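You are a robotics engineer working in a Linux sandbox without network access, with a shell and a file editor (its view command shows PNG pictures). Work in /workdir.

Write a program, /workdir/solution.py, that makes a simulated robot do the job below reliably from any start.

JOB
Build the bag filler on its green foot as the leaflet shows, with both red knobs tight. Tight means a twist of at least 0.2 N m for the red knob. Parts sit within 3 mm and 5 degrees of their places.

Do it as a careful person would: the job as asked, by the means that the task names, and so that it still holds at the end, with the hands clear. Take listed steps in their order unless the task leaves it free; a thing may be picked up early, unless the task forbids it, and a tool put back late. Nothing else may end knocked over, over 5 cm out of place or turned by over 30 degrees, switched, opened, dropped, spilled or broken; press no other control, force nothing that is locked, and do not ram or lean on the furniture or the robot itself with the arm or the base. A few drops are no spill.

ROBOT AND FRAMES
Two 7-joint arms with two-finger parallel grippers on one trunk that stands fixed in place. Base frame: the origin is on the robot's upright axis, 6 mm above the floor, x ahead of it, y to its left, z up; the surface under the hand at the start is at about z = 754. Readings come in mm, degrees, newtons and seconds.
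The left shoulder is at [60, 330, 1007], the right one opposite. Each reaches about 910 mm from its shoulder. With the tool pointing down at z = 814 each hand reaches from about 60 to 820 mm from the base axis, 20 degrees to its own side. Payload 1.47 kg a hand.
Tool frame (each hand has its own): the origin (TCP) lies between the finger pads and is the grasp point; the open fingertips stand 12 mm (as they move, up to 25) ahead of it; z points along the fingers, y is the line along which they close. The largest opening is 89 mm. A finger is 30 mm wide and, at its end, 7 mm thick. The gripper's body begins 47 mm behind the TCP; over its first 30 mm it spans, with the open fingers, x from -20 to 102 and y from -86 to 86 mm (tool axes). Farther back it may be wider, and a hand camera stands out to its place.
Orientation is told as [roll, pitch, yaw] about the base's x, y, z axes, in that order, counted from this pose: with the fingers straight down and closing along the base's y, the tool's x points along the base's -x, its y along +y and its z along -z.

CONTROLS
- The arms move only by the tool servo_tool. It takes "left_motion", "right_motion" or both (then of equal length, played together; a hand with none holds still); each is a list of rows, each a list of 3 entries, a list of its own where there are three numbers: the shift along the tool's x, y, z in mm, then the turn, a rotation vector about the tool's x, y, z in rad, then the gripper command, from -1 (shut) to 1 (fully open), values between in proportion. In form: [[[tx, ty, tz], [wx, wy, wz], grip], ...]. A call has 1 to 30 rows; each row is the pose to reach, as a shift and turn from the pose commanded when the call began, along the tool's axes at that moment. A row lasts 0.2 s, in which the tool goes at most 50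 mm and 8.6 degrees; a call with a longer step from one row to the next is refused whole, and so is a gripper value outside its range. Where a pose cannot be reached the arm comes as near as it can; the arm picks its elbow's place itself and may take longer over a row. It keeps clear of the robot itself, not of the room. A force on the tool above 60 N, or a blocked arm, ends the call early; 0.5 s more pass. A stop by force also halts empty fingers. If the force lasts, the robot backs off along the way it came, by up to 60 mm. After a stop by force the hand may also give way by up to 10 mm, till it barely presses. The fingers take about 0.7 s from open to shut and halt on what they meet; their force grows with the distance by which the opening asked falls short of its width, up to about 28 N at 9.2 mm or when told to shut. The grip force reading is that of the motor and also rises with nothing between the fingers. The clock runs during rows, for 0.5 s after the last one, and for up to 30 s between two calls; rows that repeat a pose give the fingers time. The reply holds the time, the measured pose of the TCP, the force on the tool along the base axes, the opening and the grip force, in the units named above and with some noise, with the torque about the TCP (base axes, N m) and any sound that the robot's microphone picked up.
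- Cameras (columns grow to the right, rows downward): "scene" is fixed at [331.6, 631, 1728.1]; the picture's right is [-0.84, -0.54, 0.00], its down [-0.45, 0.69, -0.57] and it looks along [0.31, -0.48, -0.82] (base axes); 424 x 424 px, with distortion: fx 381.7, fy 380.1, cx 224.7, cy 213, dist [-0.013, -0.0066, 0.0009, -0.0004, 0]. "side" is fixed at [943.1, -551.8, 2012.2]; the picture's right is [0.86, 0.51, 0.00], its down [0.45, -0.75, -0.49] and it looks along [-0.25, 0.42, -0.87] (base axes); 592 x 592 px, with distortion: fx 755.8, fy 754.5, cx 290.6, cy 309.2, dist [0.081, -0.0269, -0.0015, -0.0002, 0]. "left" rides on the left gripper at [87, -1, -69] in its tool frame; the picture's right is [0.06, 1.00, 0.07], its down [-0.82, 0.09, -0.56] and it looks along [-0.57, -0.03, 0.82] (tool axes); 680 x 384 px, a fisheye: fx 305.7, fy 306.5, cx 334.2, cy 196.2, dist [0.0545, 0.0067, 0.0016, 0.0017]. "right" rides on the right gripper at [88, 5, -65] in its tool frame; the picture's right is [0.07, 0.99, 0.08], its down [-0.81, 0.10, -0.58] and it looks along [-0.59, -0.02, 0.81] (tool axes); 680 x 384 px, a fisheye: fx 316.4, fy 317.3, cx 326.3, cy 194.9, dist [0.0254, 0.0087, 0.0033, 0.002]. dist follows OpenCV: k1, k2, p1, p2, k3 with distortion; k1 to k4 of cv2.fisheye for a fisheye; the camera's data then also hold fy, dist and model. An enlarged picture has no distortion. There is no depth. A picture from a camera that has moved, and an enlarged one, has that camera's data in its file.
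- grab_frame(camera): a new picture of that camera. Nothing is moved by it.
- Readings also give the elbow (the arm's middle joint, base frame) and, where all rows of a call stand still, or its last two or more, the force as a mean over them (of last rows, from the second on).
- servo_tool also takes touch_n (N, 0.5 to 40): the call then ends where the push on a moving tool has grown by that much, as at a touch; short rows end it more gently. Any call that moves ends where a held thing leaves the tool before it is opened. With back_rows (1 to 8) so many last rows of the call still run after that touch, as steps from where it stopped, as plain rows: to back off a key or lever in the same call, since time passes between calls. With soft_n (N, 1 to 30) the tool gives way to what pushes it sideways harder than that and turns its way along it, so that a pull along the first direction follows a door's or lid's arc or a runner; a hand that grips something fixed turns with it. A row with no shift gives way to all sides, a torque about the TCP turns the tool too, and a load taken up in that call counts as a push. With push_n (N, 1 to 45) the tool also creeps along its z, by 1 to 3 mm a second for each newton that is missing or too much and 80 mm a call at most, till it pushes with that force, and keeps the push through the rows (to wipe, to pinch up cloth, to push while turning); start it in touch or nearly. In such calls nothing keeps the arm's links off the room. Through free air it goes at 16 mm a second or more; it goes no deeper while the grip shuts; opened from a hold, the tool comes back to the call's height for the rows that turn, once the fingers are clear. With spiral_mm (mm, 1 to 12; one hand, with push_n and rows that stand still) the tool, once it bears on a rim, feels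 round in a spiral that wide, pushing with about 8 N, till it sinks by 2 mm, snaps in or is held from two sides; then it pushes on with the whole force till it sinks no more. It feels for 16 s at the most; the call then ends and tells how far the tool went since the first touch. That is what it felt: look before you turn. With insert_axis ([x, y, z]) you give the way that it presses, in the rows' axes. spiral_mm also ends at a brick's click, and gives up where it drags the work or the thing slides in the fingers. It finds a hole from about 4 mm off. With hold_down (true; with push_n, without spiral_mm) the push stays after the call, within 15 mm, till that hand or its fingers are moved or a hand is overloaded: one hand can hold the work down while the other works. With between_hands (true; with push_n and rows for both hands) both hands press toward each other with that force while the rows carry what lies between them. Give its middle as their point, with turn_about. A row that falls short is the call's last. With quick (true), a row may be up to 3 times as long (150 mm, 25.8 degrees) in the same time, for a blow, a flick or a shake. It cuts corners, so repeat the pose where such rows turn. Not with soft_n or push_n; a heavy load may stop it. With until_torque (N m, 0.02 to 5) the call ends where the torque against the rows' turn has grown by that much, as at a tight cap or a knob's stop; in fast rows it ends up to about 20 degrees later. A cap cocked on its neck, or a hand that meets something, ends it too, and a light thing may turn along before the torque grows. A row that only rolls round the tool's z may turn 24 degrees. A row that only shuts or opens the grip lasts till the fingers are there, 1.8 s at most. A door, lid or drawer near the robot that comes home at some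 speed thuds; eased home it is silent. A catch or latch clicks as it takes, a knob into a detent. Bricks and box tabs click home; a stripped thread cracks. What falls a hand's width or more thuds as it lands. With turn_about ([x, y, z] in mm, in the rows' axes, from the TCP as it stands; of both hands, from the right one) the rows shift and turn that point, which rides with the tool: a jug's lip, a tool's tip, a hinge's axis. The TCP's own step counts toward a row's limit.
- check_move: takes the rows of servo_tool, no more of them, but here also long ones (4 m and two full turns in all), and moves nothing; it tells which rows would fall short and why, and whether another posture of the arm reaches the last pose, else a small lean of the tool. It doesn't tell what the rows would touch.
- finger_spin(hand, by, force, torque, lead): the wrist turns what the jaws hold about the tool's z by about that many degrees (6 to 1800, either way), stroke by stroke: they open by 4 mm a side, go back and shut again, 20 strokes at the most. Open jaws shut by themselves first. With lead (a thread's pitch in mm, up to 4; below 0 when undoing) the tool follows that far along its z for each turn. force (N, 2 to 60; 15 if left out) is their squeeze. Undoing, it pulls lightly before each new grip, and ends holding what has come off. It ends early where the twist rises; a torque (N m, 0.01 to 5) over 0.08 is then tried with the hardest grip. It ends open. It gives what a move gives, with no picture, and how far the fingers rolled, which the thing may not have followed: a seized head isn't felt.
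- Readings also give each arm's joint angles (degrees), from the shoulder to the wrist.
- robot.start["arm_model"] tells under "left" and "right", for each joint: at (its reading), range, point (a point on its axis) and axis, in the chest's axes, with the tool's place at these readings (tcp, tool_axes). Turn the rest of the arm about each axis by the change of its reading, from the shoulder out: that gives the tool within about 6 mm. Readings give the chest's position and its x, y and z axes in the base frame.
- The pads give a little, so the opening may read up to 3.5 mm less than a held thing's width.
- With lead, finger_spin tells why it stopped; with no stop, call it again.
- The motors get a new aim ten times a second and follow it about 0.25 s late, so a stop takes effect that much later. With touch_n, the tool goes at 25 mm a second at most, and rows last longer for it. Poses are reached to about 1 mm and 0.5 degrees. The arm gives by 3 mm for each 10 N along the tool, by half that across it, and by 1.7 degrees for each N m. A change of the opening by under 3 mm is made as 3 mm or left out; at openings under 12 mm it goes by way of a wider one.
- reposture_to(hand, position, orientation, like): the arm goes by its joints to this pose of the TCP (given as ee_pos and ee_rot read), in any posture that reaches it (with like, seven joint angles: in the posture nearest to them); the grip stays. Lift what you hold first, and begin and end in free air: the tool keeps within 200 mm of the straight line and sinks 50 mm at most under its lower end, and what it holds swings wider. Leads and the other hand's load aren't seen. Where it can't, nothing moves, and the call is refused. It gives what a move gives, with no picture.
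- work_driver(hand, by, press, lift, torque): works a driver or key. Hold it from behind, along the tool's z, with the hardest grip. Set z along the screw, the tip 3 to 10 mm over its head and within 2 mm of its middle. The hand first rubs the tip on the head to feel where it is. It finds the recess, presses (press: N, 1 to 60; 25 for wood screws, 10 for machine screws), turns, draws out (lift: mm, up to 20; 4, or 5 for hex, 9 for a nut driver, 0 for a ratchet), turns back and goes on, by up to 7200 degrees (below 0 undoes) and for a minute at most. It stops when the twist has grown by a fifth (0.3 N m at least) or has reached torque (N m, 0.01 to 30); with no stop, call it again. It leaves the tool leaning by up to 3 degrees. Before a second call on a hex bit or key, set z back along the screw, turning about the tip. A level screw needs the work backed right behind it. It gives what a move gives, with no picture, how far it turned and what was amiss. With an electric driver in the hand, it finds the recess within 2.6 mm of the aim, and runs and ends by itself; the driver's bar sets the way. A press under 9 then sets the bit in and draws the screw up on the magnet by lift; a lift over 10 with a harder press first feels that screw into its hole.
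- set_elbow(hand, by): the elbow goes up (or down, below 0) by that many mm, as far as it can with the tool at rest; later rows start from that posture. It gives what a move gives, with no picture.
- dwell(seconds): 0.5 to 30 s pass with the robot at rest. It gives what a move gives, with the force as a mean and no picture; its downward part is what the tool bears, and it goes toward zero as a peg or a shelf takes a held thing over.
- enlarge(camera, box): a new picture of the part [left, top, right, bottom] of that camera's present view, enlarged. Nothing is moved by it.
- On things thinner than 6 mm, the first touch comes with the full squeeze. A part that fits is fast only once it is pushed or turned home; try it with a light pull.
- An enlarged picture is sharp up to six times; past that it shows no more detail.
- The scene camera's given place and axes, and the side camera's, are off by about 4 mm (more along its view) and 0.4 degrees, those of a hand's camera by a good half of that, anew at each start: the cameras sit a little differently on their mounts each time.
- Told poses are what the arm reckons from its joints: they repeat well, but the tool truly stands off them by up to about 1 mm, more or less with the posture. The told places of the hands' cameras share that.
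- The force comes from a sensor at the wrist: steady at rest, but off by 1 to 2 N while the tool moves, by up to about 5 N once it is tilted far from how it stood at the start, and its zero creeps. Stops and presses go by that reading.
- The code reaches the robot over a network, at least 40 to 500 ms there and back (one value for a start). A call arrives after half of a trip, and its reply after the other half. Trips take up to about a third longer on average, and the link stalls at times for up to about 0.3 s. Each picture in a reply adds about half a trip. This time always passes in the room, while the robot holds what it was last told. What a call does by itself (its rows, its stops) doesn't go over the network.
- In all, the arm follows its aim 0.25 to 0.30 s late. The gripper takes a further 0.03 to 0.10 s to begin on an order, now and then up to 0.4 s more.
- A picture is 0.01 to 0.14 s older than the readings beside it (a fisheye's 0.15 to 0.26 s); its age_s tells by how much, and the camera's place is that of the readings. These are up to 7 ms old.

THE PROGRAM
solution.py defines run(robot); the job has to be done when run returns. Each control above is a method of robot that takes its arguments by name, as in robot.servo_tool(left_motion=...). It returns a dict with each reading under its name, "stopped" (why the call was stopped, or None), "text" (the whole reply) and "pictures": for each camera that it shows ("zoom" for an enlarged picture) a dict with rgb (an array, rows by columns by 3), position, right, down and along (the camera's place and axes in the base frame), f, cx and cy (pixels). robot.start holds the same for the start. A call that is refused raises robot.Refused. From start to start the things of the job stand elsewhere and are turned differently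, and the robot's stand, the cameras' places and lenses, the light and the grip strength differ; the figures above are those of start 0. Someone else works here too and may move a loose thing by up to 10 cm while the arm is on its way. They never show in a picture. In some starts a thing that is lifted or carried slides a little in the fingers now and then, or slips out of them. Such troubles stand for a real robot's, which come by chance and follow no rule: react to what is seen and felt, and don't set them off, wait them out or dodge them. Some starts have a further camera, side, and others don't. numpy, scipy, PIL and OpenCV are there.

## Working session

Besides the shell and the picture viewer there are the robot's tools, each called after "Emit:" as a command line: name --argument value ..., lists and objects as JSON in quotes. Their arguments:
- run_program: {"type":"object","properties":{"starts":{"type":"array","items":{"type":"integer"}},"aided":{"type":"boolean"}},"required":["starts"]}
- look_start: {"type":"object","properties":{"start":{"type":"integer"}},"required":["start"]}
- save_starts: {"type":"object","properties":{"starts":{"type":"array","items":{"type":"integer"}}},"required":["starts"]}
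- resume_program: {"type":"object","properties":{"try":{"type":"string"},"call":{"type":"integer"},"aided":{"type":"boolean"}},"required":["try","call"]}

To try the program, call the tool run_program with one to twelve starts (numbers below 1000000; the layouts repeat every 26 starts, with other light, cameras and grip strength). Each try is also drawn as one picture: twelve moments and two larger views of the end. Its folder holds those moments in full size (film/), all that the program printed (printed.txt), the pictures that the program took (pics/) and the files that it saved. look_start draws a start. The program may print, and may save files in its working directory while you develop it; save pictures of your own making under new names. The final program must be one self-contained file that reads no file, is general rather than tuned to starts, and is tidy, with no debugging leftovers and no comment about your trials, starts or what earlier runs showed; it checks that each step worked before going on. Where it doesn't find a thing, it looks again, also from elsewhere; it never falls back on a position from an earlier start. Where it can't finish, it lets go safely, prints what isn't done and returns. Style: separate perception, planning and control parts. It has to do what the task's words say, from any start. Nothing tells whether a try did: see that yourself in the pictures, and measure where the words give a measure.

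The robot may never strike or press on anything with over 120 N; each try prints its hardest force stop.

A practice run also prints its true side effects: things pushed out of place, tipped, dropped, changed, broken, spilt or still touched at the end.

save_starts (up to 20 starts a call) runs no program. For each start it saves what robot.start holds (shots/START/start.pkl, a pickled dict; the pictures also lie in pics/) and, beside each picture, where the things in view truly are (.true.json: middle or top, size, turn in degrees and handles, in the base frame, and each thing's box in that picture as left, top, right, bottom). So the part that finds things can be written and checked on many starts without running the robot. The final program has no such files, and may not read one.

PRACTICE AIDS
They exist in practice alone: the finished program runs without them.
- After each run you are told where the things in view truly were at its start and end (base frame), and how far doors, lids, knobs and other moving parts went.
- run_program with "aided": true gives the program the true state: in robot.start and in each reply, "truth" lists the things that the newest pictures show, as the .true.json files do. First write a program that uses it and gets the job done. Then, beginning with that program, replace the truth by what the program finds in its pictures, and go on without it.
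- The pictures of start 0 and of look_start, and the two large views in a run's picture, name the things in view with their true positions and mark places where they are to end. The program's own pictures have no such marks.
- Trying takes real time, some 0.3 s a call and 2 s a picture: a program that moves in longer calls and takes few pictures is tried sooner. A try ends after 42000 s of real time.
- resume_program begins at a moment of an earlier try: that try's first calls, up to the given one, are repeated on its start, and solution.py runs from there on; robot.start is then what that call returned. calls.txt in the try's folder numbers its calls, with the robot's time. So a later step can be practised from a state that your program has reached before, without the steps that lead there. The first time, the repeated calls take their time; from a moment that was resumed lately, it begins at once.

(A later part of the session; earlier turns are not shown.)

```bash
cd /workdir && cat src/d_scene.py
```

```text
# =============================================================================================
# Perception: what is where
# =============================================================================================

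WORK_AREA = (340, -600, 980, 600)
TILES = [(x, y, x + 160, y + 200) for x in range(340, 980, 160) for y in range(-600, 600, 200)]
INVENTORY = {FOOT: 1, HOPPER: 1, PLATE: 1, BLOCK: 1, KNOB: 2, LEG: 2, BOARD: 1, CUP: 1}
SURE, LIKELY, SHOWN, POSSIBLE = 0.62, 0.5, 0.42, 0.33  # ratings of a pose

# The leaflet's steps: the part, its place on the foot, and how deep it goes in to get there.
Step = namedtuple("Step", "name shape place depth")
PLATE_SEAT = SLAB_TOP + LEG_BODY
PLATE_TOP = PLATE_SEAT + PLATE_THICKNESS
FREE_THREAD = SLAB_TOP + LEG_LENGTH - PLATE_TOP
STEPS = [Step("first leg", LEG, (SOCKET_X, 0, SLAB_TOP), SOCKET_TOP - SLAB_TOP),
         Step("second leg", LEG, (-SOCKET_X, 0, SLAB_TOP), SOCKET_TOP - SLAB_TOP),
         Step("cup", CUP, (0, 0, SLAB_TOP), RING_TOP - SLAB_TOP),
         Step("bridge plate", PLATE, (0, 0, PLATE_SEAT), LEG_LENGTH - LEG_BODY),
         Step("first knob", KNOB, (SOCKET_X, 0, PLATE_TOP), FREE_THREAD),
         Step("second knob", KNOB, (-SOCKET_X, 0, PLATE_TOP), FREE_THREAD),
         Step("hopper", HOPPER, (0, 0, PLATE_TOP - SPOUT_LENGTH), SPOUT_LENGTH)]


def best_of(rated):
    return max(rated, key=lambda entry: entry[0])


class Thing:
    """A shape at a pose. seated: a close look has shown it in its place; tight: its twist has been felt."""

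    def __init__(self, shape, where):
        self.shape, self.pose, self.seated, self.tight = shape, where, False, False

    @property
    def centre(self):
        return carry(self.pose, self.shape.centre)

    @property
    def skin(self):
        return carry(self.pose, self.shape.skin)

    def distance(self, points):
        return self.shape.distance(carry(inv(self.pose), points))


class Scene:
    """The table and the things on it, as last seen."""

    def __init__(self):
        self.table, self.edge = 760.0, None
        self.things, self.mistaken, self.bare_spots = [], [], []

    def all(self, shape):
        return [thing for thing in self.things if thing.shape is shape]

    @property
    def foot(self):
        return self.all(FOOT)[0]

    def others(self, *left_out):
        return [thing for thing in self.things if thing not in left_out]

    def screens(self, *left_out):
        return [(thing.shape.solids, thing.pose) for thing in self.others(*left_out)]

    def part_at(self, step):
        """The part that sits at a step's place, if any. A knob may still be high on its stud."""
        for foot, thing in itertools.product(self.all(FOOT), self.all(step.shape)):
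            offset = inv(foot.pose @ pose(step.place)) @ thing.pose
            *aside, height = carry(offset, step.shape.centre) - step.shape.centre
            allowed = FREE_THREAD + 2 if step.shape is KNOB else 2.5
            if norm(aside) < 4.5 and -3 < height < allowed and angle_between(UP, offset[:3, 2]) < 5:
                return thing
        return None

    def built(self):
        """The foot and the parts that are in their places."""
        return self.all(FOOT) + [thing for thing in map(self.part_at, STEPS) if thing]

    def loose(self, shape):
        return [thing for thing in self.others(*self.built()) if thing.shape is shape]

    def open_steps(self):
        parts = map(self.part_at, STEPS)
        return [step for step, part in zip(STEPS, parts) if not part or (step.shape is KNOB and not part.tight)]

    def target(self, step):
        """Where a step's part has to go, by the parts that it goes onto."""
        nominal = self.foot.pose @ pose(step.place)
        if step.shape in (LEG, CUP):
            return nominal
        if step.shape is HOPPER:
            return pose(carry(self.all(PLATE)[0].pose, UP * (PLATE_THICKNESS - SPOUT_LENGTH)), nominal[:3, :3])
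        tips = [carry(self.part_at(leg).pose, UP * LEG_LENGTH) for leg in STEPS[:2]]
        if step.shape is PLATE:
            return shift(*np.mean(tips, 0)[:2], nominal[2, 3]) @ turn("z", heading(tips[0] - tips[1]))
        return shift(*tips[0 if step.place[0] > 0 else 1][:2], nominal[2, 3])

    def forget(self, thing):
        """Drops a thing that a close look did not show where it was thought to be."""
        self.things.remove(thing)
        self.mistaken.append(thing)

    def _fitted(self, thing, views, where, spread, freedom, favour=0.0):
        """The (rating, pose) that a fit of a thing reaches from a pose; what sinks into the table rates 0."""
        shape, screens = thing.shape, self.screens(thing)
        where = fit(shape, where, views, spread, freedom, screens)
        sunk = carry(where, shape.skin)[:, 2].min() < self.table - 6
        return 0.0 if sunk else rating(shape, where, views, screens) + favour, where

    def refit(self, thing, views, spread=4.0, freedom=(6, 6, 6, 5, 5, 10), twins=()):
        """Moves a thing to where the views show it, if they do; returns its rating."""
        fitted = functools.partial(self._fitted, thing, views)
        found = [fitted(thing.pose @ twin, spread, freedom) for twin in (np.eye(4), *twins)]
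        score, where = best_of(found + [fitted(thing.pose, 0.6, freedom)])
        if angle_between(UP, where[:3, 2]) < 8:
            level = fitted(levelled(thing.shape, where), 1.0, (2, 2, 2, 0.01, 0.01, 5), 0.03)
            score, where = best_of([(score, where), level])
        if score >= LIKELY:
            thing.pose = where
        return score

    def refit_mounted(self, step, views):
        """Measures the part at a step's place, which stays there unless it clearly shows otherwise.

        Tells whether the views leave room for it to be about there.
        """
        thing = self.part_at(step)
        covered = thing.shape is CUP and not self.loose(PLATE)
        if covered or support(thing.shape, thing.pose, views, self.screens(thing))[1] < 0.5:
            return True
        fitted = functools.partial(self._fitted, thing, views)
        seated = pose(carry(self.foot.pose, step.place), levelled(thing.shape, thing.pose)[:3, :3])
        spins = [np.eye(4), *KNOB.twins] if thing.shape is KNOB else [np.eye(4)]
        found = [fitted(seated @ spin, 1.2, (0.7, 0.7, 0.3, 0.3, 0.3, 8), 0.15) for spin in spins]
        found += [fitted(thing.pose @ spin, 2.5, (2, 2, 2, 2, 2, 8)) for spin in spins if not thing.seated]
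        score, thing.pose = best_of(found)
        if self.loose(PLATE):
            self._tell_ends(thing, views)
        return score >= LIKELY

    def pin_down(self, thing, views):
        """Measures a thing in close views, also if it lies otherwise than thought; tells whether it shows."""
        shape, screens = thing.shape, self.screens(thing)
        score = self.refit(thing, views, twins=shape.twins)
        area = (*(thing.centre[:2] - 30), *(thing.centre[:2] + 30))
        for rest in shape.rests:
            if score < SURE + 0.05:
                other, where = best_of([(0.0, None)] + search(shape, rest, views, self.table, area, screens))
                if other > max(score, POSSIBLE):
                    thing.pose = where
                    score = self.refit(thing, views, twins=shape.twins)
        self._tell_ends(thing, views)
        return score >= LIKELY

    def _tell_ends(self, thing, views):
        """Turns a leg or the cup end for end if the views say so."""
        if thing.shape in OTHER_END and not thing.seated:
            poses = thing.pose, thing.pose @ OTHER_END[thing.shape]
            kept, turned = [end_evidence(thing.shape, where, views, self.screens(thing)) for where in poses]
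            thing.pose = poses[int(turned > kept + 1)]

    def refit_held(self, thing, view, tool, grasp):
        """Finds how a held thing sits between the pads, where it may have slid or swung; returns its rating."""
        shape, screens, pads = thing.shape, self.screens(thing), tool @ shift(0, 0, 12)
        rocking = 8 if grasp.width < 10 else 0.5

        def fitted(where, spread, freedom, favour=0.0):
            where = adjust([(shape, where)], [view], pads, freedom, spread, screens)[0] @ where
            return support(shape, where, [view], screens)[0] + favour, where

        found = [fitted(thing.pose, 0.7, (0.4, 0.3, 0.4, rocking, 0.6, rocking), 0.1)]
        slides = [(0, 0), (4, 0), (10, 0), (18, 0), (0, 8), (0, -8), (0, 20), (0, -20), (8, 12), (8, -12)]
        for fall, swing in slides[:2] if found[0][0] > 0.85 else slides:
            where = raised(pads @ turn("y", swing) @ inv(pads) @ thing.pose, -fall)
            found.append(fitted(where, 3.0, (3, 0.4, 3, rocking, 5, rocking)))
        score, where = best_of(found)
        if score >= POSSIBLE:
            thing.pose = where
        return score

    def _agreeing(self, where, views, spread):
        """The foot's pose near a given one, and a correction for each view that makes all agree on it.

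        They disagree because an arm stands off its told pose, differently in each posture.
        """
        motion, *corrections = adjust([(FOOT, where)], views, where, (5, 5, 5, 0.01, 0.01, 3), spread,
                                      self.screens(self.foot), (0.7, 0.3), range(len(views)))
        return motion @ where, corrections

    def refit_foot(self, views):
        """Moves the foot, with what is on it, to where one hand's views show it.

        Returns the correction that they suggest for the camera's place, and the views made to agree;
        None if they don't show the foot.
        """
        foot, built, screens, found = self.foot, self.built(), self.screens(self.foot), []
        for height, spread in ((0, 1.5), (0, 4.0), (3, 3.0), (-3, 3.0)):
            where = raised(foot.pose, height)
            motion, common = adjust([(FOOT, where)], views, where, (4, 4, 1, 0.01, 0.01, 4), spread, screens, (0.15, 0.2))
            agreeing = [view.moved(common) for view in views]
            where, corrections = self._agreeing(motion @ where, agreeing, 2.0)
            agreeing = [view.moved(correction) for view, correction in zip(agreeing, corrections)]
            found.append((rating(FOOT, where, agreeing, screens) - abs(height) / 100, where, common, agreeing))
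        score, where, *result = best_of(found)
        if score < SHOWN:
            return None
        motion = where @ inv(foot.pose)
        for thing in built:
            thing.pose = motion @ thing.pose
        self.table = foot.pose[2, 3]
        return result

    def refit_built(self, view):
        """Moves all that is built a little, as one piece, to where a view shows it; returns the support."""
        built = self.built()
        bodies, screens = [(thing.shape, thing.pose) for thing in built], self.screens(*built)
        motion = adjust(bodies, [view], pose(self.foot.centre), (0.8, 0.8, 0.1, 0.01, 0.01, 0.15), 1.2, screens)[0]
        for thing in built:
            thing.pose = motion @ thing.pose
        matches = Trace(view, [(thing.shape, thing.pose) for thing in built], screens).matches()
        return (matches.sum() + 10 * SURE) / (len(matches) + 10)

    def survey(self, views, enlarged):
        """Finds all things, first near where they were, then anywhere on the table.

        views are wide ones; enlarged(area) gives sharp views of an area, which the pale parts need.
        """
        mounted = [(thing, inv(self.foot.pose) @ thing.pose) for thing in self.built()[1:]]
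        yaw = heading(self.foot.pose[:3, 0]) if mounted else 0.0
        known = self.all(FOOT)
        self._seek(FOOT, known, views, enlarged)
        self.things += [] if self.all(FOOT) else known
        if not self.all(FOOT):
            return
        views, enlarged = self._aligned(views, enlarged)
        self.foot.pose = pose(self.foot.pose[:3, 3]) @ turn("z", yaw + wrapped(heading(self.foot.pose[:3, 0]) - yaw, 180))
        for thing, place in mounted:
            thing.pose = self.foot.pose @ place
        if self.edge is None:
            self.table, self.edge = self.foot.pose[2, 3], front_edge(views, self.foot.pose[:3, 3])
        for shape in list(INVENTORY)[1:]:
            self._seek(shape, self.loose(shape), views, enlarged)
        self._add_fittings(views)
        self._find_bare_spots(views)

    def _aligned(self, views, enlarged):
        """The wide and the enlarged views, with each camera's aim so corrected that they agree on the foot."""
        self.foot.pose, corrections = self._agreeing(levelled(FOOT, self.foot.pose), views, 4.0)

        def corrected(view):
            return view.moved(corrections[np.argmin([norm(view.eye - wide.eye) for wide in views])])

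        return list(map(corrected, views)), lambda area: list(map(corrected, enlarged(area)))

    def missing(self):
        return [shape for shape, number in INVENTORY.items() if len(self.all(shape)) < number]

    def _seek(self, shape, known, views, enlarged):
        hints = known + [thing for thing in self.mistaken if thing.shape is shape]
        hints += self.all(BLOCK if shape is LEG else BOARD) or self.all(FOOT)
        self.things = self.others(*known)
        screens, found, pale = self.screens(), [], shape.colour is PALE
        seeds = [(thing.pose, thing) for thing in known]
        seeds += [(block.pose @ pose(hole), block) for block in self.all(BLOCK) for hole in BLOCK_HOLES if shape is LEG]
        for where, mark in seeds:
            near = views + (enlarged((*(mark.centre[:2] - 25), *(mark.centre[:2] + 25))) if pale else [])
            where = fit(shape, where, near, 2.0, (3, 3, 3, 1, 1, 3), screens)
            found.append((rating(shape, where, near, screens) + 0.1, where))

        def remoteness(look):
            middle = np.add(look[1][:2], look[1][2:]) / 2
            return 110 * shape.rests.index(look[0]) + min([norm(middle - hint.centre[:2]) for hint in hints] or [0])

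        areas = TILES if pale else [WORK_AREA]
        for rest, area in sorted(itertools.product(shape.rests, areas), key=remoteness):
            self._accept(shape, found, SURE if remoteness((rest, area)) < 300 or len(areas) == 1 else LIKELY)
            if shape not in self.missing():
                return
            sources, witnesses = (enlarged(area), views) if pale else (views, [])
            found += search(shape, rest, sources, self.table, area, screens, witnesses)
        self._accept(shape, found, POSSIBLE)

    def _accept(self, shape, found, least):
        """Takes the best rated poses that stand on something and lie within nothing else."""
        doubted = [thing.pose for thing in self.mistaken if thing.shape is shape]
        found = [(score - 0.12 * sum(alike(shape, where, other, 10, 15) for other in doubted), where)
                 for score, where in found]
        depth = -shape.distance(shape.centre)
        for score, where in sorted(found, key=lambda entry: -entry[0]):
            thing = Thing(shape, where)
            apart = shape is FOOT or all(other.distance(thing.centre) > 0.7 * depth for other in self.things)
            if (score >= least and len(self.all(shape)) < INVENTORY[shape] and apart
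                    and -12 < thing.skin[:, 2].min() - self.table < 45):
                self.things.append(thing)

    def _add_fittings(self, views):
        """The board is square: its fittings are turned the way that the views and the parts suggest."""
        known = self.all(FITTINGS)
        self.things = self.others(*known)

        def evidence(where):
            signs = [norm(carry(where, (0, -70, 23)) - plate.centre) < 50 for plate in self.all(PLATE)]
            signs += [norm(carry(where, (-48, 45, 71)) - hopper.centre) < 8 for hopper in self.all(HOPPER)]
            signs += [gap(where, thing.pose)[1] < 45 for thing in known]
            return rating(FITTINGS, where, views, self.screens()) + 0.3 * sum(signs)

        for holder in self.all(BLOCK) + self.all(BOARD):
            self.refit(holder, views, twins=holder.shape.twins)
        for board in self.all(BOARD):
            turns = [board.pose @ turn("z", yaw) for yaw in range(0, 360, 90)]
            self.things.append(Thing(FITTINGS, max(turns, key=evidence)))

    def _find_bare_spots(self, views):
        """Places well within the table round which some view shows nothing but its white top."""
        around = np.vstack([circle(radius, 0, step=12)[:, :3] for radius in (15, 35, 55, 75)])

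        def bare(view, points):
            pixels = view.project(points)
            light = view.lookup(view.hsv[..., 2], pixels)
            plain = view.coloured(PALE, pixels) & (abs(light - np.median(light)) < 0.25 * np.median(light))
            return (plain & view.shows(points)).mean() > 0.93

        spots = np.array(patches(range(380, 700, 30), range(-450, 451, 30), (self.table,)))
        self.bare_spots = [spot for spot in spots if carry(inv(self.edge), spot)[0] > 90
                           and any(bare(view, spot + around) for view in views)]
```

```bash
cd /workdir && cat src/e_planning.py
```

```text
# =============================================================================================
# Planning: reach, clearance, grasps and ways
# =============================================================================================

SHOULDERS = {"left": np.array([60.0, 330.0, 1007.0]), "right": np.array([60.0, -330.0, 1007.0])}
UPPER_ARM, FOREARM, FOREARM_KINK = 297.8, 351.2, 12.8
WRIST_BACK, WRIST_ASIDE = 247.0, 76.0
USUAL_POSTURE = [0, -20, 0, 110, 0, 85, 0]
ALOFT = 1090.0  # a tool height well above all things
CAMERA_BOXES = [Box((62, -28, -120), (130, 28, -54)), Box((30, -15, -165), (110, 15, -95))]
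DOWN = turn("y", 180)
LIFT = 55.0
DETOUR = 30.0  # the cost of a stopover from which a part needs yet another
CLEAR, GRAZING = 1.0, -1.5  # least gaps between hand and things: as a rule, and when feeling for a part

# tool is the tool's pose in the part's frame; it comes in along its z, from approach mm away.
Grasp = namedtuple("Grasp", "tool width opening approach cost")
# stopover is where the part is laid down to be taken anew, or None if it goes to its place.
Transfer = namedtuple("Transfer", "cost side grasp tool stopover")
Tow = namedtuple("Tow", "cost side grasp tools")


def cheapest(options):
    """The option whose first entry, its cost, is least; None if none is possible."""
    return min((option for option in options if option and option[0] < np.inf), key=lambda o: o[0], default=None)


def wrist_from_shoulder(side, position, pointing):
    return position - WRIST_BACK * pointing - SHOULDERS[side]


def slack(side, tool):
    """How much farther the arm could stretch at a tool pose."""
    wrist = wrist_from_shoulder(side, tool[:3, 3], tool[:3, 2]) @ tool[:3, :3]
    return UPPER_ARM + FOREARM - np.hypot(wrist[2], norm(wrist[:2]) - WRIST_ASIDE)


def wrist_bend(side, tool):
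    """How far the tool points below the forearm, with the elbow up. A wrist near straight winds up."""
    wrist = wrist_from_shoulder(side, tool[:3, 3], tool[:3, 2])
    span = UPPER_ARM + FOREARM - slack(side, tool)
    corner = np.degrees(np.arccos(np.clip((FOREARM ** 2 + span ** 2 - UPPER_ARM ** 2) / (2 * FOREARM * span), -1, 1)))
    lean = heading([-tool[2, 2], tool[:2, 2] @ unit(wrist[:2])])
    return angle_between(-UP, wrist) - corner - FOREARM_KINK - lean


def stance_of(side, tool):
    """A tool pose as position, lean (about x and y) and roll; the last joint follows the roll."""
    lean = aligning(-UP, tool[:3, 2])
    roll = heading((inv(lean) @ tool @ DOWN)[:3, 0]) - heading(wrist_from_shoulder(side, tool[:3, 3], tool[:3, 2]))
    return np.r_[tool[:3, 3], np.degrees(vector_of(lean)[:2]), roll % 360]


def tool_at(side, stance):
    lean = pose(stance[:3], rotation_of(np.radians([*stance[3:5], 0])))
    return lean @ turn("z", stance[5] + heading(wrist_from_shoulder(side, lean[:3, 3], -lean[:3, 2]))) @ DOWN


def strain(side, tool):
    """How awkward a tool pose is for the arm: 0 if easy, infinite if out of reach."""
    spare, lean = slack(side, tool), np.degrees(np.arccos(np.clip(-tool[2, 2], -1, 1)))
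    if spare < 8 or lean > 61:
        return np.inf
    twist = abs(stance_of(side, tool)[5] - 180) + 0.4 * lean
    if twist > 145:
        return np.inf
    straight = max(0, 20 - wrist_bend(side, tool)) / 20
    return max(0, 30 - spare) / 15 + (lean / 35) ** 2 + (max(0, twist - 100) / 45) ** 2 + straight


def backed(tool, distance):
    return tool @ shift(0, 0, -distance)


def balls(points, radius):
    return np.c_[points, np.full(len(points), radius)]


@functools.lru_cache(maxsize=None)
def hand_hull(*openings):
    """Balls (x, y, z, radius) in the tool frame that cover fingers, gripper, camera and wrist."""
    hull = [balls(box.skin(step), 0) for opening in openings
            for box, step in zip(gripper_boxes(opening), (5, 5, 8, 8))]
    hull += [balls(box.skin(14), 4) for box in gripper_boxes(max(openings))[4:] + CAMERA_BOXES]
    return np.vstack(hull + [balls(circle(WRIST_ASIDE, -WRIST_BACK, step=30)[:, :3], 55)])


class Room:
    """The table and the things on it, as obstacles."""

    def __init__(self, table, things):
        self.table = table
        self.bounds = [(thing, thing.skin.min(0), thing.skin.max(0)) for thing in things]

    def gaps(self, hull, where, horizon):
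        """The distances from a hull to the table and to each thing, as far as the horizon."""
        points, radii = carry(where, hull[:, :3]), hull[:, 3]
        lows, highs = points - (radii + horizon)[:, None], points + (radii + horizon)[:, None]
        lowest, highest = lows.min(0), highs.max(0)
        result = np.full(len(self.bounds) + 1, float(horizon))
        result[-1] = (points[:, 2] - radii).min() - self.table
        points[:, 2] = np.maximum(points[:, 2], self.table + 4)  # there is no way out under a thin thing
        for index, (thing, low, high) in enumerate(self.bounds):
            if (highest > low).all() and (lowest < high).all():
                near = ((highs > low) & (lows < high)).all(1)
                result[index] = (thing.distance(points[near]) - radii[near]).min(initial=horizon)
        return np.minimum(result, horizon)

    def crowding(self, hull, poses, horizon, least):
        """A cost that grows as the hull comes near things, infinite if it comes nearer than least."""
        nearest = np.inf
        for where in poses:
            nearest = np.minimum(nearest, self.gaps(hull, where, horizon))
            if nearest.min() < least:
                return np.inf
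        return float(((1 - nearest / horizon) ** 2).sum())


def grasps(shape, width, spares, options):
    """Grasps that close along a shape's y, with the camera on either side.

    An option is (lean from the shape's axis, a point of the shape's frame, the tool's x of that
    spot on the fingertips which comes to lie there, cost). spares are extra openings, widest first.
    """
    result = []
    for (lean, point, along, cost), (rank, spare), roll in itertools.product(options, enumerate(spares), (0, 180)):
        tool = pose(point) @ turn("y", lean) @ DOWN @ shift(-along, 0, -fingertip(width)) @ turn("z", roll)
        body = hand_hull(width)[hand_hull(width)[:, 3] > 0]
        body = body[body[:, 2] < -45]
        skin = carry(inv(tool), shape.skin)
        approach = fingertip(width) - skin[abs(skin[:, 0]) < 20, 2].min() + 25
        if shape.distance(carry(tool, body[:, :3])).min() > 4:
            result.append(Grasp(tool, width, width + spare, approach, cost + rank))
    return result


def beyond(z, lean, depth):
    """The point that fingertips reach which pass a shape's axis at height z by depth."""
    return UP * z - depth * turn("y", lean)[:3, 2]


GRASPS = {
    LEG: grasps(LEG, 18, (26, 12),
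                [(lean, beyond(106, lean, 18), 0, lean / 30) for lean in (0, 15, 30, 45)]
                + [(lean, (-6.5, 0, 88), 15, 2) for lean in (45, 58)]
                + [(70, (-6.5, 0, 76), 15, 2), (115, (-6.5, 0, 56), -15, 2), (135, (-6.5, 0, 50), -15, 3)]
                + [(90, (x, 0, z), 0, 4 + x / 2 + abs(z - 64) / 15) for z in (18, 40, 64, 88, 110) for x in (-6.5, -1)]),
    CUP: grasps(CUP, 52, (26, 10),
                [(lean, beyond(80, lean, 15), 0, lean / 40) for lean in (0, 15, 30, 45, 58)]
                + [(lean, beyond(50, lean, depth), 0, 14 / depth) for lean in (70, 90, 110) for depth in (14, 5)]
                + [(lean, beyond(20, lean, 15), 0, 1.5) for lean in (122, 135)]),
    PLATE: grasps(PLATE, 52, (22, 9),
                  [(0, (x, 0, z), 0, abs(x) / 9 + (z + 6.5) / 2)
                   for x in (0, 14, -14, 28, -28, 50, -50) for z in (-6.5, -3, 1.2)]
                  + [(lean, (8, 0, z), -15, 2 + (z + 6.5) / 2) for lean in (15, 30, 45) for z in (-6.5, 1.2)])
    + grasps(PLATE, 16, (12,), [(0, (0, 18, 1.2), 0, 7)]),
    KNOB: grasps(KNOB, 31, (20, 9),
                 [(0, (0, 0, 4.5), 0, 0)]
                 + [(lean, beyond(14, lean, depth), 0, 14 / depth) for lean in range(15, 121, 15) for depth in (8, 4.5)]
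                 + [(lean, beyond(11, lean, 4), 8, 4) for lean in (120, 135, 150)] + [(180, (0, 0, 17.5), 0, 2)]),
    HOPPER: grasps(HOPPER, 4, (26, 14),
                   [(0, (0, 43, 80), 0, 0)]
                   + [(lean, (x, 43, z), -15, 1.5 + lean / 40)
                      for lean, x, z in ((20, 9, 81), (35, 4.5, 81), (50, 0, 81), (58, -6, 83), (68, -11, 86))])
    + grasps(HOPPER, 33, (26, 10),
             [(70, beyond(12, 70, 9), 0, 2.5)] + [(lean, beyond(16, lean, 9), 0, 2) for lean in (90, 110, 128)]
             + [(lean, beyond(16, lean, 4.5), 0, 4) for lean in (90, 102)]),
}
TOW_GRASP = grasps(FOOT, 32, (20,), [(0, (SOCKET_X, 0, SLAB_TOP + 4), 0, 0)])[0]
# The tilts at which a part may be let go on the table, each with the tilt at which it comes to rest.
LAYINGS = {LEG: {0: 0, 90: 90}, CUP: {0: 0, 90: 90}, PLATE: {0: 0}, HOPPER: {0: 0, 70: 70},
           KNOB: {0: 0, 18: 0, 50: 50, 68: 50, 100: 90}}


def equivalents(shape, where):
    """The poses in which a shape is just as it is at this one. A tilted knob counts as round."""
    spins = np.arange(0, 360, shape.period or 15)
    if shape.period <= KNOB.period and abs(where[2, 2]) < 0.96:
        spins = heading(where[2, :2]) + np.add.outer((0, 180), np.arange(-45, 46, 7.5)).ravel()
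    return [where @ turn("z", spin) for spin in spins]


def paced(stances, step, angle):
    """Stances along a way through the given ones, a row apart, starting and ending gently."""
    moves = np.diff(stances, axis=0)
    lengths = norm(moves[:, :3], axis=1)
    turns = norm(moves[:, 3:5], axis=1) + abs(moves[:, 5]) + norm(moves[:, :2], axis=1) / 6
    marks = np.r_[0, np.cumsum(np.maximum(lengths / step, turns / angle) + 1e-6)]
    rows = np.arange(int(marks[-1]) + 3)
    speeds = np.minimum(np.minimum(rows + 1, rows[::-1] + 1) / 3, 1)
    times = np.cumsum(speeds) / speeds.sum() * marks[-1]
    return np.stack([np.interp(times, marks, column) for column in np.transpose(stances)], 1)


def above(side, stance, level, inward=0.0):
    """A stance raised to a level and drawn toward the shoulder, at least till it is in reach."""
    toward = np.r_[unit((SHOULDERS[side] - stance[:3])[:2]), 0, 0, 0, 0]
    stance = np.r_[stance[:2], max(level, stance[2]), stance[3:]] + inward * toward
    return next((stance + more * toward for more in range(0, 200, 5)
                 if slack(side, tool_at(side, stance + more * toward)) > 10), stance)


class Planner:
    """Chooses poses and ways from what the scene holds. It moves nothing."""

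    def __init__(self, scene):
        self.scene, self.failed = scene, []

    def room(self, *left_out):
        """The obstacles for a hand that deals with some things; the table is no higher than these lie."""
        lowest = [thing.skin[:, 2].min() for thing in left_out if thing]
        return Room(min([self.scene.table, *lowest]), self.scene.others(*left_out))

    def setbacks(self, tool):
        """A cost for each time that something went wrong at about this pose."""
        return 1.5 * sum(distance < 25 and angle < 25 for distance, angle in (gap(tool, other) for other in self.failed))

    def handling(self, side, shape, where, grasp, room, least=CLEAR, preference=lambda tool: 0.0):
        """The best (cost, tool pose) for taking or leaving a shape at a pose with a grasp, keeping a least gap."""
        options = []
        for same in equivalents(shape, where):
            tool = same @ grasp.tool
            cost = strain(side, tool)
            if cost < np.inf:
                cost = max(cost, strain(side, backed(tool, grasp.approach)), strain(side, raised(tool, LIFT)))
                options.append((cost + self.setbacks(tool) + preference(tool), tool))
        best, hull = None, hand_hull(grasp.width, grasp.opening)
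        for cost, tool in sorted(options, key=lambda option: option[0]):
            if cost >= (best[0] if best else np.inf):
                break
            poses = [tool, backed(tool, grasp.approach / 2), backed(tool, grasp.approach), raised(tool, LIFT / 2)]
            cost += 3 * room.crowding(hull, poses, 14, least)
            if cost < np.inf:
                best = cheapest([best, (cost + 3 * (CLEAR - room.gaps(hull, tool, CLEAR).min()), tool)])
        return best

    def direct(self, shape, where, target, room, sides):
        """The best way to bring a shape from a pose to its target in one grasp."""
        best = None
        for grasp, side in itertools.product(sorted(GRASPS[shape], key=lambda grasp: grasp.cost), sides):
            if (best and grasp.cost >= best.cost) or (shape is KNOB and grasp.tool[2, 2] > -0.99):
                continue
            pick = self.handling(side, shape, where, grasp, room, GRAZING)
            place = pick and self.handling(side, shape, target, grasp, room)
            if place:
                best = cheapest([best, Transfer(grasp.cost + pick[0] + place[0], side, grasp, pick[1], None)])
        return best

    def stopovers(self, thing):
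        """Ways to lay a thing on a bare part of the table, handy for both arms: (cost, pose let go, pose at rest)."""
        room, reach = self.room(thing), thing.shape.radius + 110
        post = balls(np.array([[0.0, 0.0, 0.0]]), 0)

        def unhandiness(spot):
            free = min(room.gaps(post, pose(spot + UP * z), reach)[:-1].min() for z in (10, 80))
            far = max(norm((spot - shoulder)[:2]) for shoulder in SHOULDERS.values())
            brink = max(0, 170 - carry(inv(self.scene.edge), spot)[0])
            return 4 * (reach - free) + max(0, far - 620) + 2 * brink + 0.15 * norm(spot - thing.centre)

        def lying(spot, tilt, yaw):
            where = thing.shape.resting(*spot, (tilt, 0), yaw)
            return raised(where, self.scene.table - carry(where, thing.shape.skin)[:, 2].min())

        spots = []
        for spot in sorted(self.scene.bare_spots, key=unhandiness)[:40]:
            if len(spots) < 2 and all(norm(spot - other) > 120 for other in spots):
                spots.append(spot)
        for spot, (tilt, settled) in itertools.product(spots, LAYINGS[thing.shape].items()):
            for yaw in range(0, 360 if tilt else thing.shape.period or 1, 45):
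                yield unhandiness(spot) / 100 + (tilt != settled), lying(spot, tilt, yaw), lying(spot, settled, yaw)

    def transfer(self, thing, step, sides=tuple(SHOULDERS)):
        """How to move a step's part to its place, else to a stopover on the way; any other part, just aside."""
        shape, room = thing.shape, self.room(thing)
        target = self.scene.target(step) if shape is step.shape else None
        best = None if target is None else self.direct(shape, thing.pose, target, room, sides)
        if best:
            return best
        picks = [(side, grasp, self.handling(side, shape, thing.pose, grasp, room, GRAZING))
                 for side in sides for grasp in GRASPS[shape]]
        picks = sorted((Transfer(grasp.cost + pick[0], side, grasp, pick[1], None) for side, grasp, pick in picks if pick),
                       key=lambda pick: pick.cost)
        for cost, where, settled in self.stopovers(thing):
            first = None
            for pick in picks:
                if all(cost + pick.cost < other.cost for other in (first, best) if other):
                    lay = self.handling(pick.side, shape, raised(where, 2), pick.grasp, room)
                    first = cheapest([first, lay and pick._replace(cost=cost + pick.cost + lay[0], stopover=where)])
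            if first and target is not None:
                second = self.direct(shape, settled, target, room, SHOULDERS)
                further = DETOUR + angle_between(UP, settled[:3, 2]) / 4
                first = first._replace(cost=first.cost + (second.cost if second else further))
            best = cheapest([best, first])
        return best

    def next_transfer(self, step):
        """The part to move next for a step, which may be one that is in the way, and how (None if unknown)."""
        target, parts = Thing(step.shape, self.scene.target(step)), self.scene.loose(step.shape)
        loose = [part for shape in GRASPS for part in self.scene.loose(shape)]
        parts = [part for part in loose if target.distance(part.skin).min() < 4] or parts
        plans = [(self.transfer(part, step), part) for part in parts]
        if not any(plan for plan, _ in plans):
            plans = [(self.transfer(other, step), other) for part, other in itertools.product(parts, loose)
                     if not self.takeable(part) and self.takeable(part, other)]
        best = cheapest((plan.cost, part, plan) for plan, part in plans if plan)
        return best[1:] if best else (parts[0], None)

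    def takeable(self, thing, *left_out):
        room = self.room(thing, *left_out)
        return any(self.handling(side, thing.shape, thing.pose, grasp, room, GRAZING)
                   for side in SHOULDERS for grasp in GRASPS[thing.shape])

    def placing(self, hand, target, roll=None):
        """The (cost, tool pose) at which a hand's load, as it sits in the fingers, is at a target."""
        roll = hand.stance[5] if roll is None else roll
        return self.handling(hand.side, hand.load.shape, target, hand.grasp._replace(tool=inv(hand.hold)),
                             self.room(hand.load), 0, lambda tool: abs(stance_of(hand.side, tool)[5] - roll) / 90)

    def lifting(self, hand):
        """Where to lift a load just taken: straight up, or aslant from under what hangs over it."""
        load = balls(carry(hand.hold, hand.load.shape.skin), 0)
        room = self.room(hand.load)
        if room.gaps(load, hand.tool, 10).min() < -4:
            return raised(hand.tool, LIFT)
        hull, options = np.vstack([load, hand_hull(hand.grasp.width)]), []
        for slant, way in [(0, 0), *itertools.product((0.4, 0.9), range(0, 360, 45))]:
            end = pose(LIFT * (UP + slant * turn("z", way)[:3, 0])) @ hand.tool
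            poses = [between(hand.tool, end, share) for share in (0.2, 0.4, 0.6, 0.8, 1)]
            options.append((0.3 * slant + room.crowding(hull, poses, 8, -np.inf) + (slack(hand.side, end) < 5) * 9, end))
        return cheapest(options)[1]

    def way(self, hand, goal):
        """Tool poses, a row apart, that lead a hand over all things to a goal; None if there is no way."""
        side, room, hull = hand.side, self.room(hand.load), hand_hull(round(hand.opening))
        if hand.load:
            hull = np.vstack([hull, balls(carry(hand.hold, hand.load.shape.skin), 0)])
        start, end = hand.stance, stance_of(side, goal)
        least = min(4.0, *[room.gaps(hull, where, 10).min() - 1 for where in (hand.tool, goal)])
        levels = np.arange(min(start[2], end[2]) + 30, 1170, 45)
        ways = [[start, end]] + [[start, above(side, start, level, inward), above(side, end, level), end]
                                 for inward in (0, 60) for level in levels]
        best = None
        for stances in ways:
            cost = norm(np.diff(stances, axis=0)[:, :3], axis=1).sum() / 400
            if best and cost >= best[0]:
                continue
            poses = [tool_at(side, stance) for stance in paced(stances, 18, 9)]
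            if min(slack(side, where) for where in poses) > min(3, slack(side, hand.tool) - 1):
                cost += sum(room.crowding(hull, [where], 45, least) for where in poses)
                best = cheapest([best, (cost, stances)])
        return best and [tool_at(side, stance) for stance in paced(best[1], 28 if hand.load else 44, 7.5)]

    def viewpoint(self, hand, things, earlier):
        """A tool pose from which the hand's camera sees the things well, and otherwise than earlier views."""
        points = np.vstack([thing.skin for thing in things])
        middle = (points.min(0) + points.max(0)) / 2
        distance = 0.8 * norm(points - middle, axis=1).max() + 75
        outward = unit((middle - SHOULDERS[hand.side]) * (1, 1, 0))
        cup = things[0].pose if things[0].shape is CUP else None
        bearings = [outward] + ([cup[:3, 2], -cup[:3, 2]] if cup is not None and abs(cup[2, 2]) < 0.5 else [])
        room, hull, options = self.room(), hand_hull(round(hand.opening)), []
        for bearing, lean, roll, farther in itertools.product(bearings, (0, 15, 30, 45), range(40, 321, 35), (0, 50)):
            swing = lean * np.cross(bearing, UP)
            position = middle + (distance + farther) * rotation_of(np.radians(swing))[:, 2]
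            tool = tool_at(hand.side, np.r_[position, swing[:2], roll])
            eye = (tool @ hand.mount)[:3, 3]
            parallax = min([angle_between(eye - middle, view.eye - middle) for view in earlier] + [40])
            cost = strain(hand.side, tool) + self.setbacks(tool) + farther / 100 + abs(roll - hand.stance[5]) / 400
            if cup is not None:
                cost += 15 * max(0, 0.55 - max(mouth_slant(cup, eye), mouth_slant(cup @ OTHER_END[CUP], eye)))
            options.append((cost + 4 * (1 - parallax / 40) + (not earlier) * max(0, 1 - abs(roll - 180) / 70), tool))
        best = None
        for cost, tool in sorted(options, key=lambda option: option[0]):
            if cost >= (best[0] if best else np.inf):
                break
            camera = Camera(hand.lens, tool @ hand.mount, tool, gripper_boxes(hand.opening))
            traces = [Trace(camera, [(thing.shape, thing.pose)], self.scene.screens(thing)) for thing in things]
            hidden = 1 - np.mean([len(trace.points) / trace.whole for trace in traces])
            best = cheapest([best, (cost + 5 * hidden + 3 * room.crowding(hull, [tool], 50, 15), tool)])

    def nearer_side(self, point):
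        return min(SHOULDERS, key=lambda side: norm(point - SHOULDERS[side]))

    def tow(self):
        """How to draw the bare foot to where the arms reach all its places; None if it is well placed."""
        foot, room = self.scene.foot, self.room(self.scene.foot)
        sides = {shape: self.nearer_side(self.scene.all(shape)[0].centre) for shape in (KNOB, HOPPER)}
        needs = [(sides[KNOB], (x, 0, 235)) for x in (-SOCKET_X, SOCKET_X)] + [(sides[HOPPER], (0, 0, 240))]
        outline = balls(rectangle(105, 55, 8, step=10)[:, :3], 0)

        def shortfall(where):
            return sum(max(0, 25 - slack(side, pose(carry(where, point)) @ DOWN)) for side, point in needs)

        if shortfall(foot.pose) < 8:
            return None
        least = np.minimum(room.gaps(outline, foot.pose, 60)[:-1] - 1, 14)
        hull, best = hand_hull(TOW_GRASP.width, TOW_GRASP.opening), None
        for end, direction in itertools.product((0, 180), range(-105, 106, 15)):
            track, stops = [foot.pose @ turn("z", end)], []
            stride = 5 * (track[0] @ turn("z", direction))[:3, 0]
            while len(track) < 64:
                hitch = carry(track[-1], (SOCKET_X, 0, 0)) + stride
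                axle = carry(track[-1], (SOCKET_X - TRAILING_LENGTH, 0, 0))
                track.append(pose(hitch) @ turn("z", heading(hitch - axle)) @ shift(-SOCKET_X, 0, 0))
                gaps = room.gaps(outline, track[-1], 60)[:-1]
                if (gaps < least).any() or carry(inv(self.scene.edge) @ track[-1], outline[:, :3])[:, 0].min() < 30:
                    break
                cost = shortfall(track[-1]) / 3 + len(track) / 20 + 2 * ((1 - gaps / 60) ** 2).sum()
                if shortfall(track[-1]) < shortfall(foot.pose) - 6:
                    stops.append((cost, len(track)))
            for side, roll in itertools.product(SHOULDERS, (90, 270, 0, 180)) if stops else ():
                cost, length = cheapest(stops)
                tools = [where @ TOW_GRASP.tool @ turn("z", roll) for where in track[:length]]
                cost += max(strain(side, raised(tool, LIFT)) for tool in tools) + self.setbacks(tools[0])
                cost += 2.0 * (roll in (0, 180))  # held from the sides, only friction draws it
                if cost < (best.cost if best else np.inf):
                    best = cheapest([best, Tow(cost + 3 * room.crowding(hull, tools[::2], 25, 6), side, TOW_GRASP, tools)])
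        return best
```

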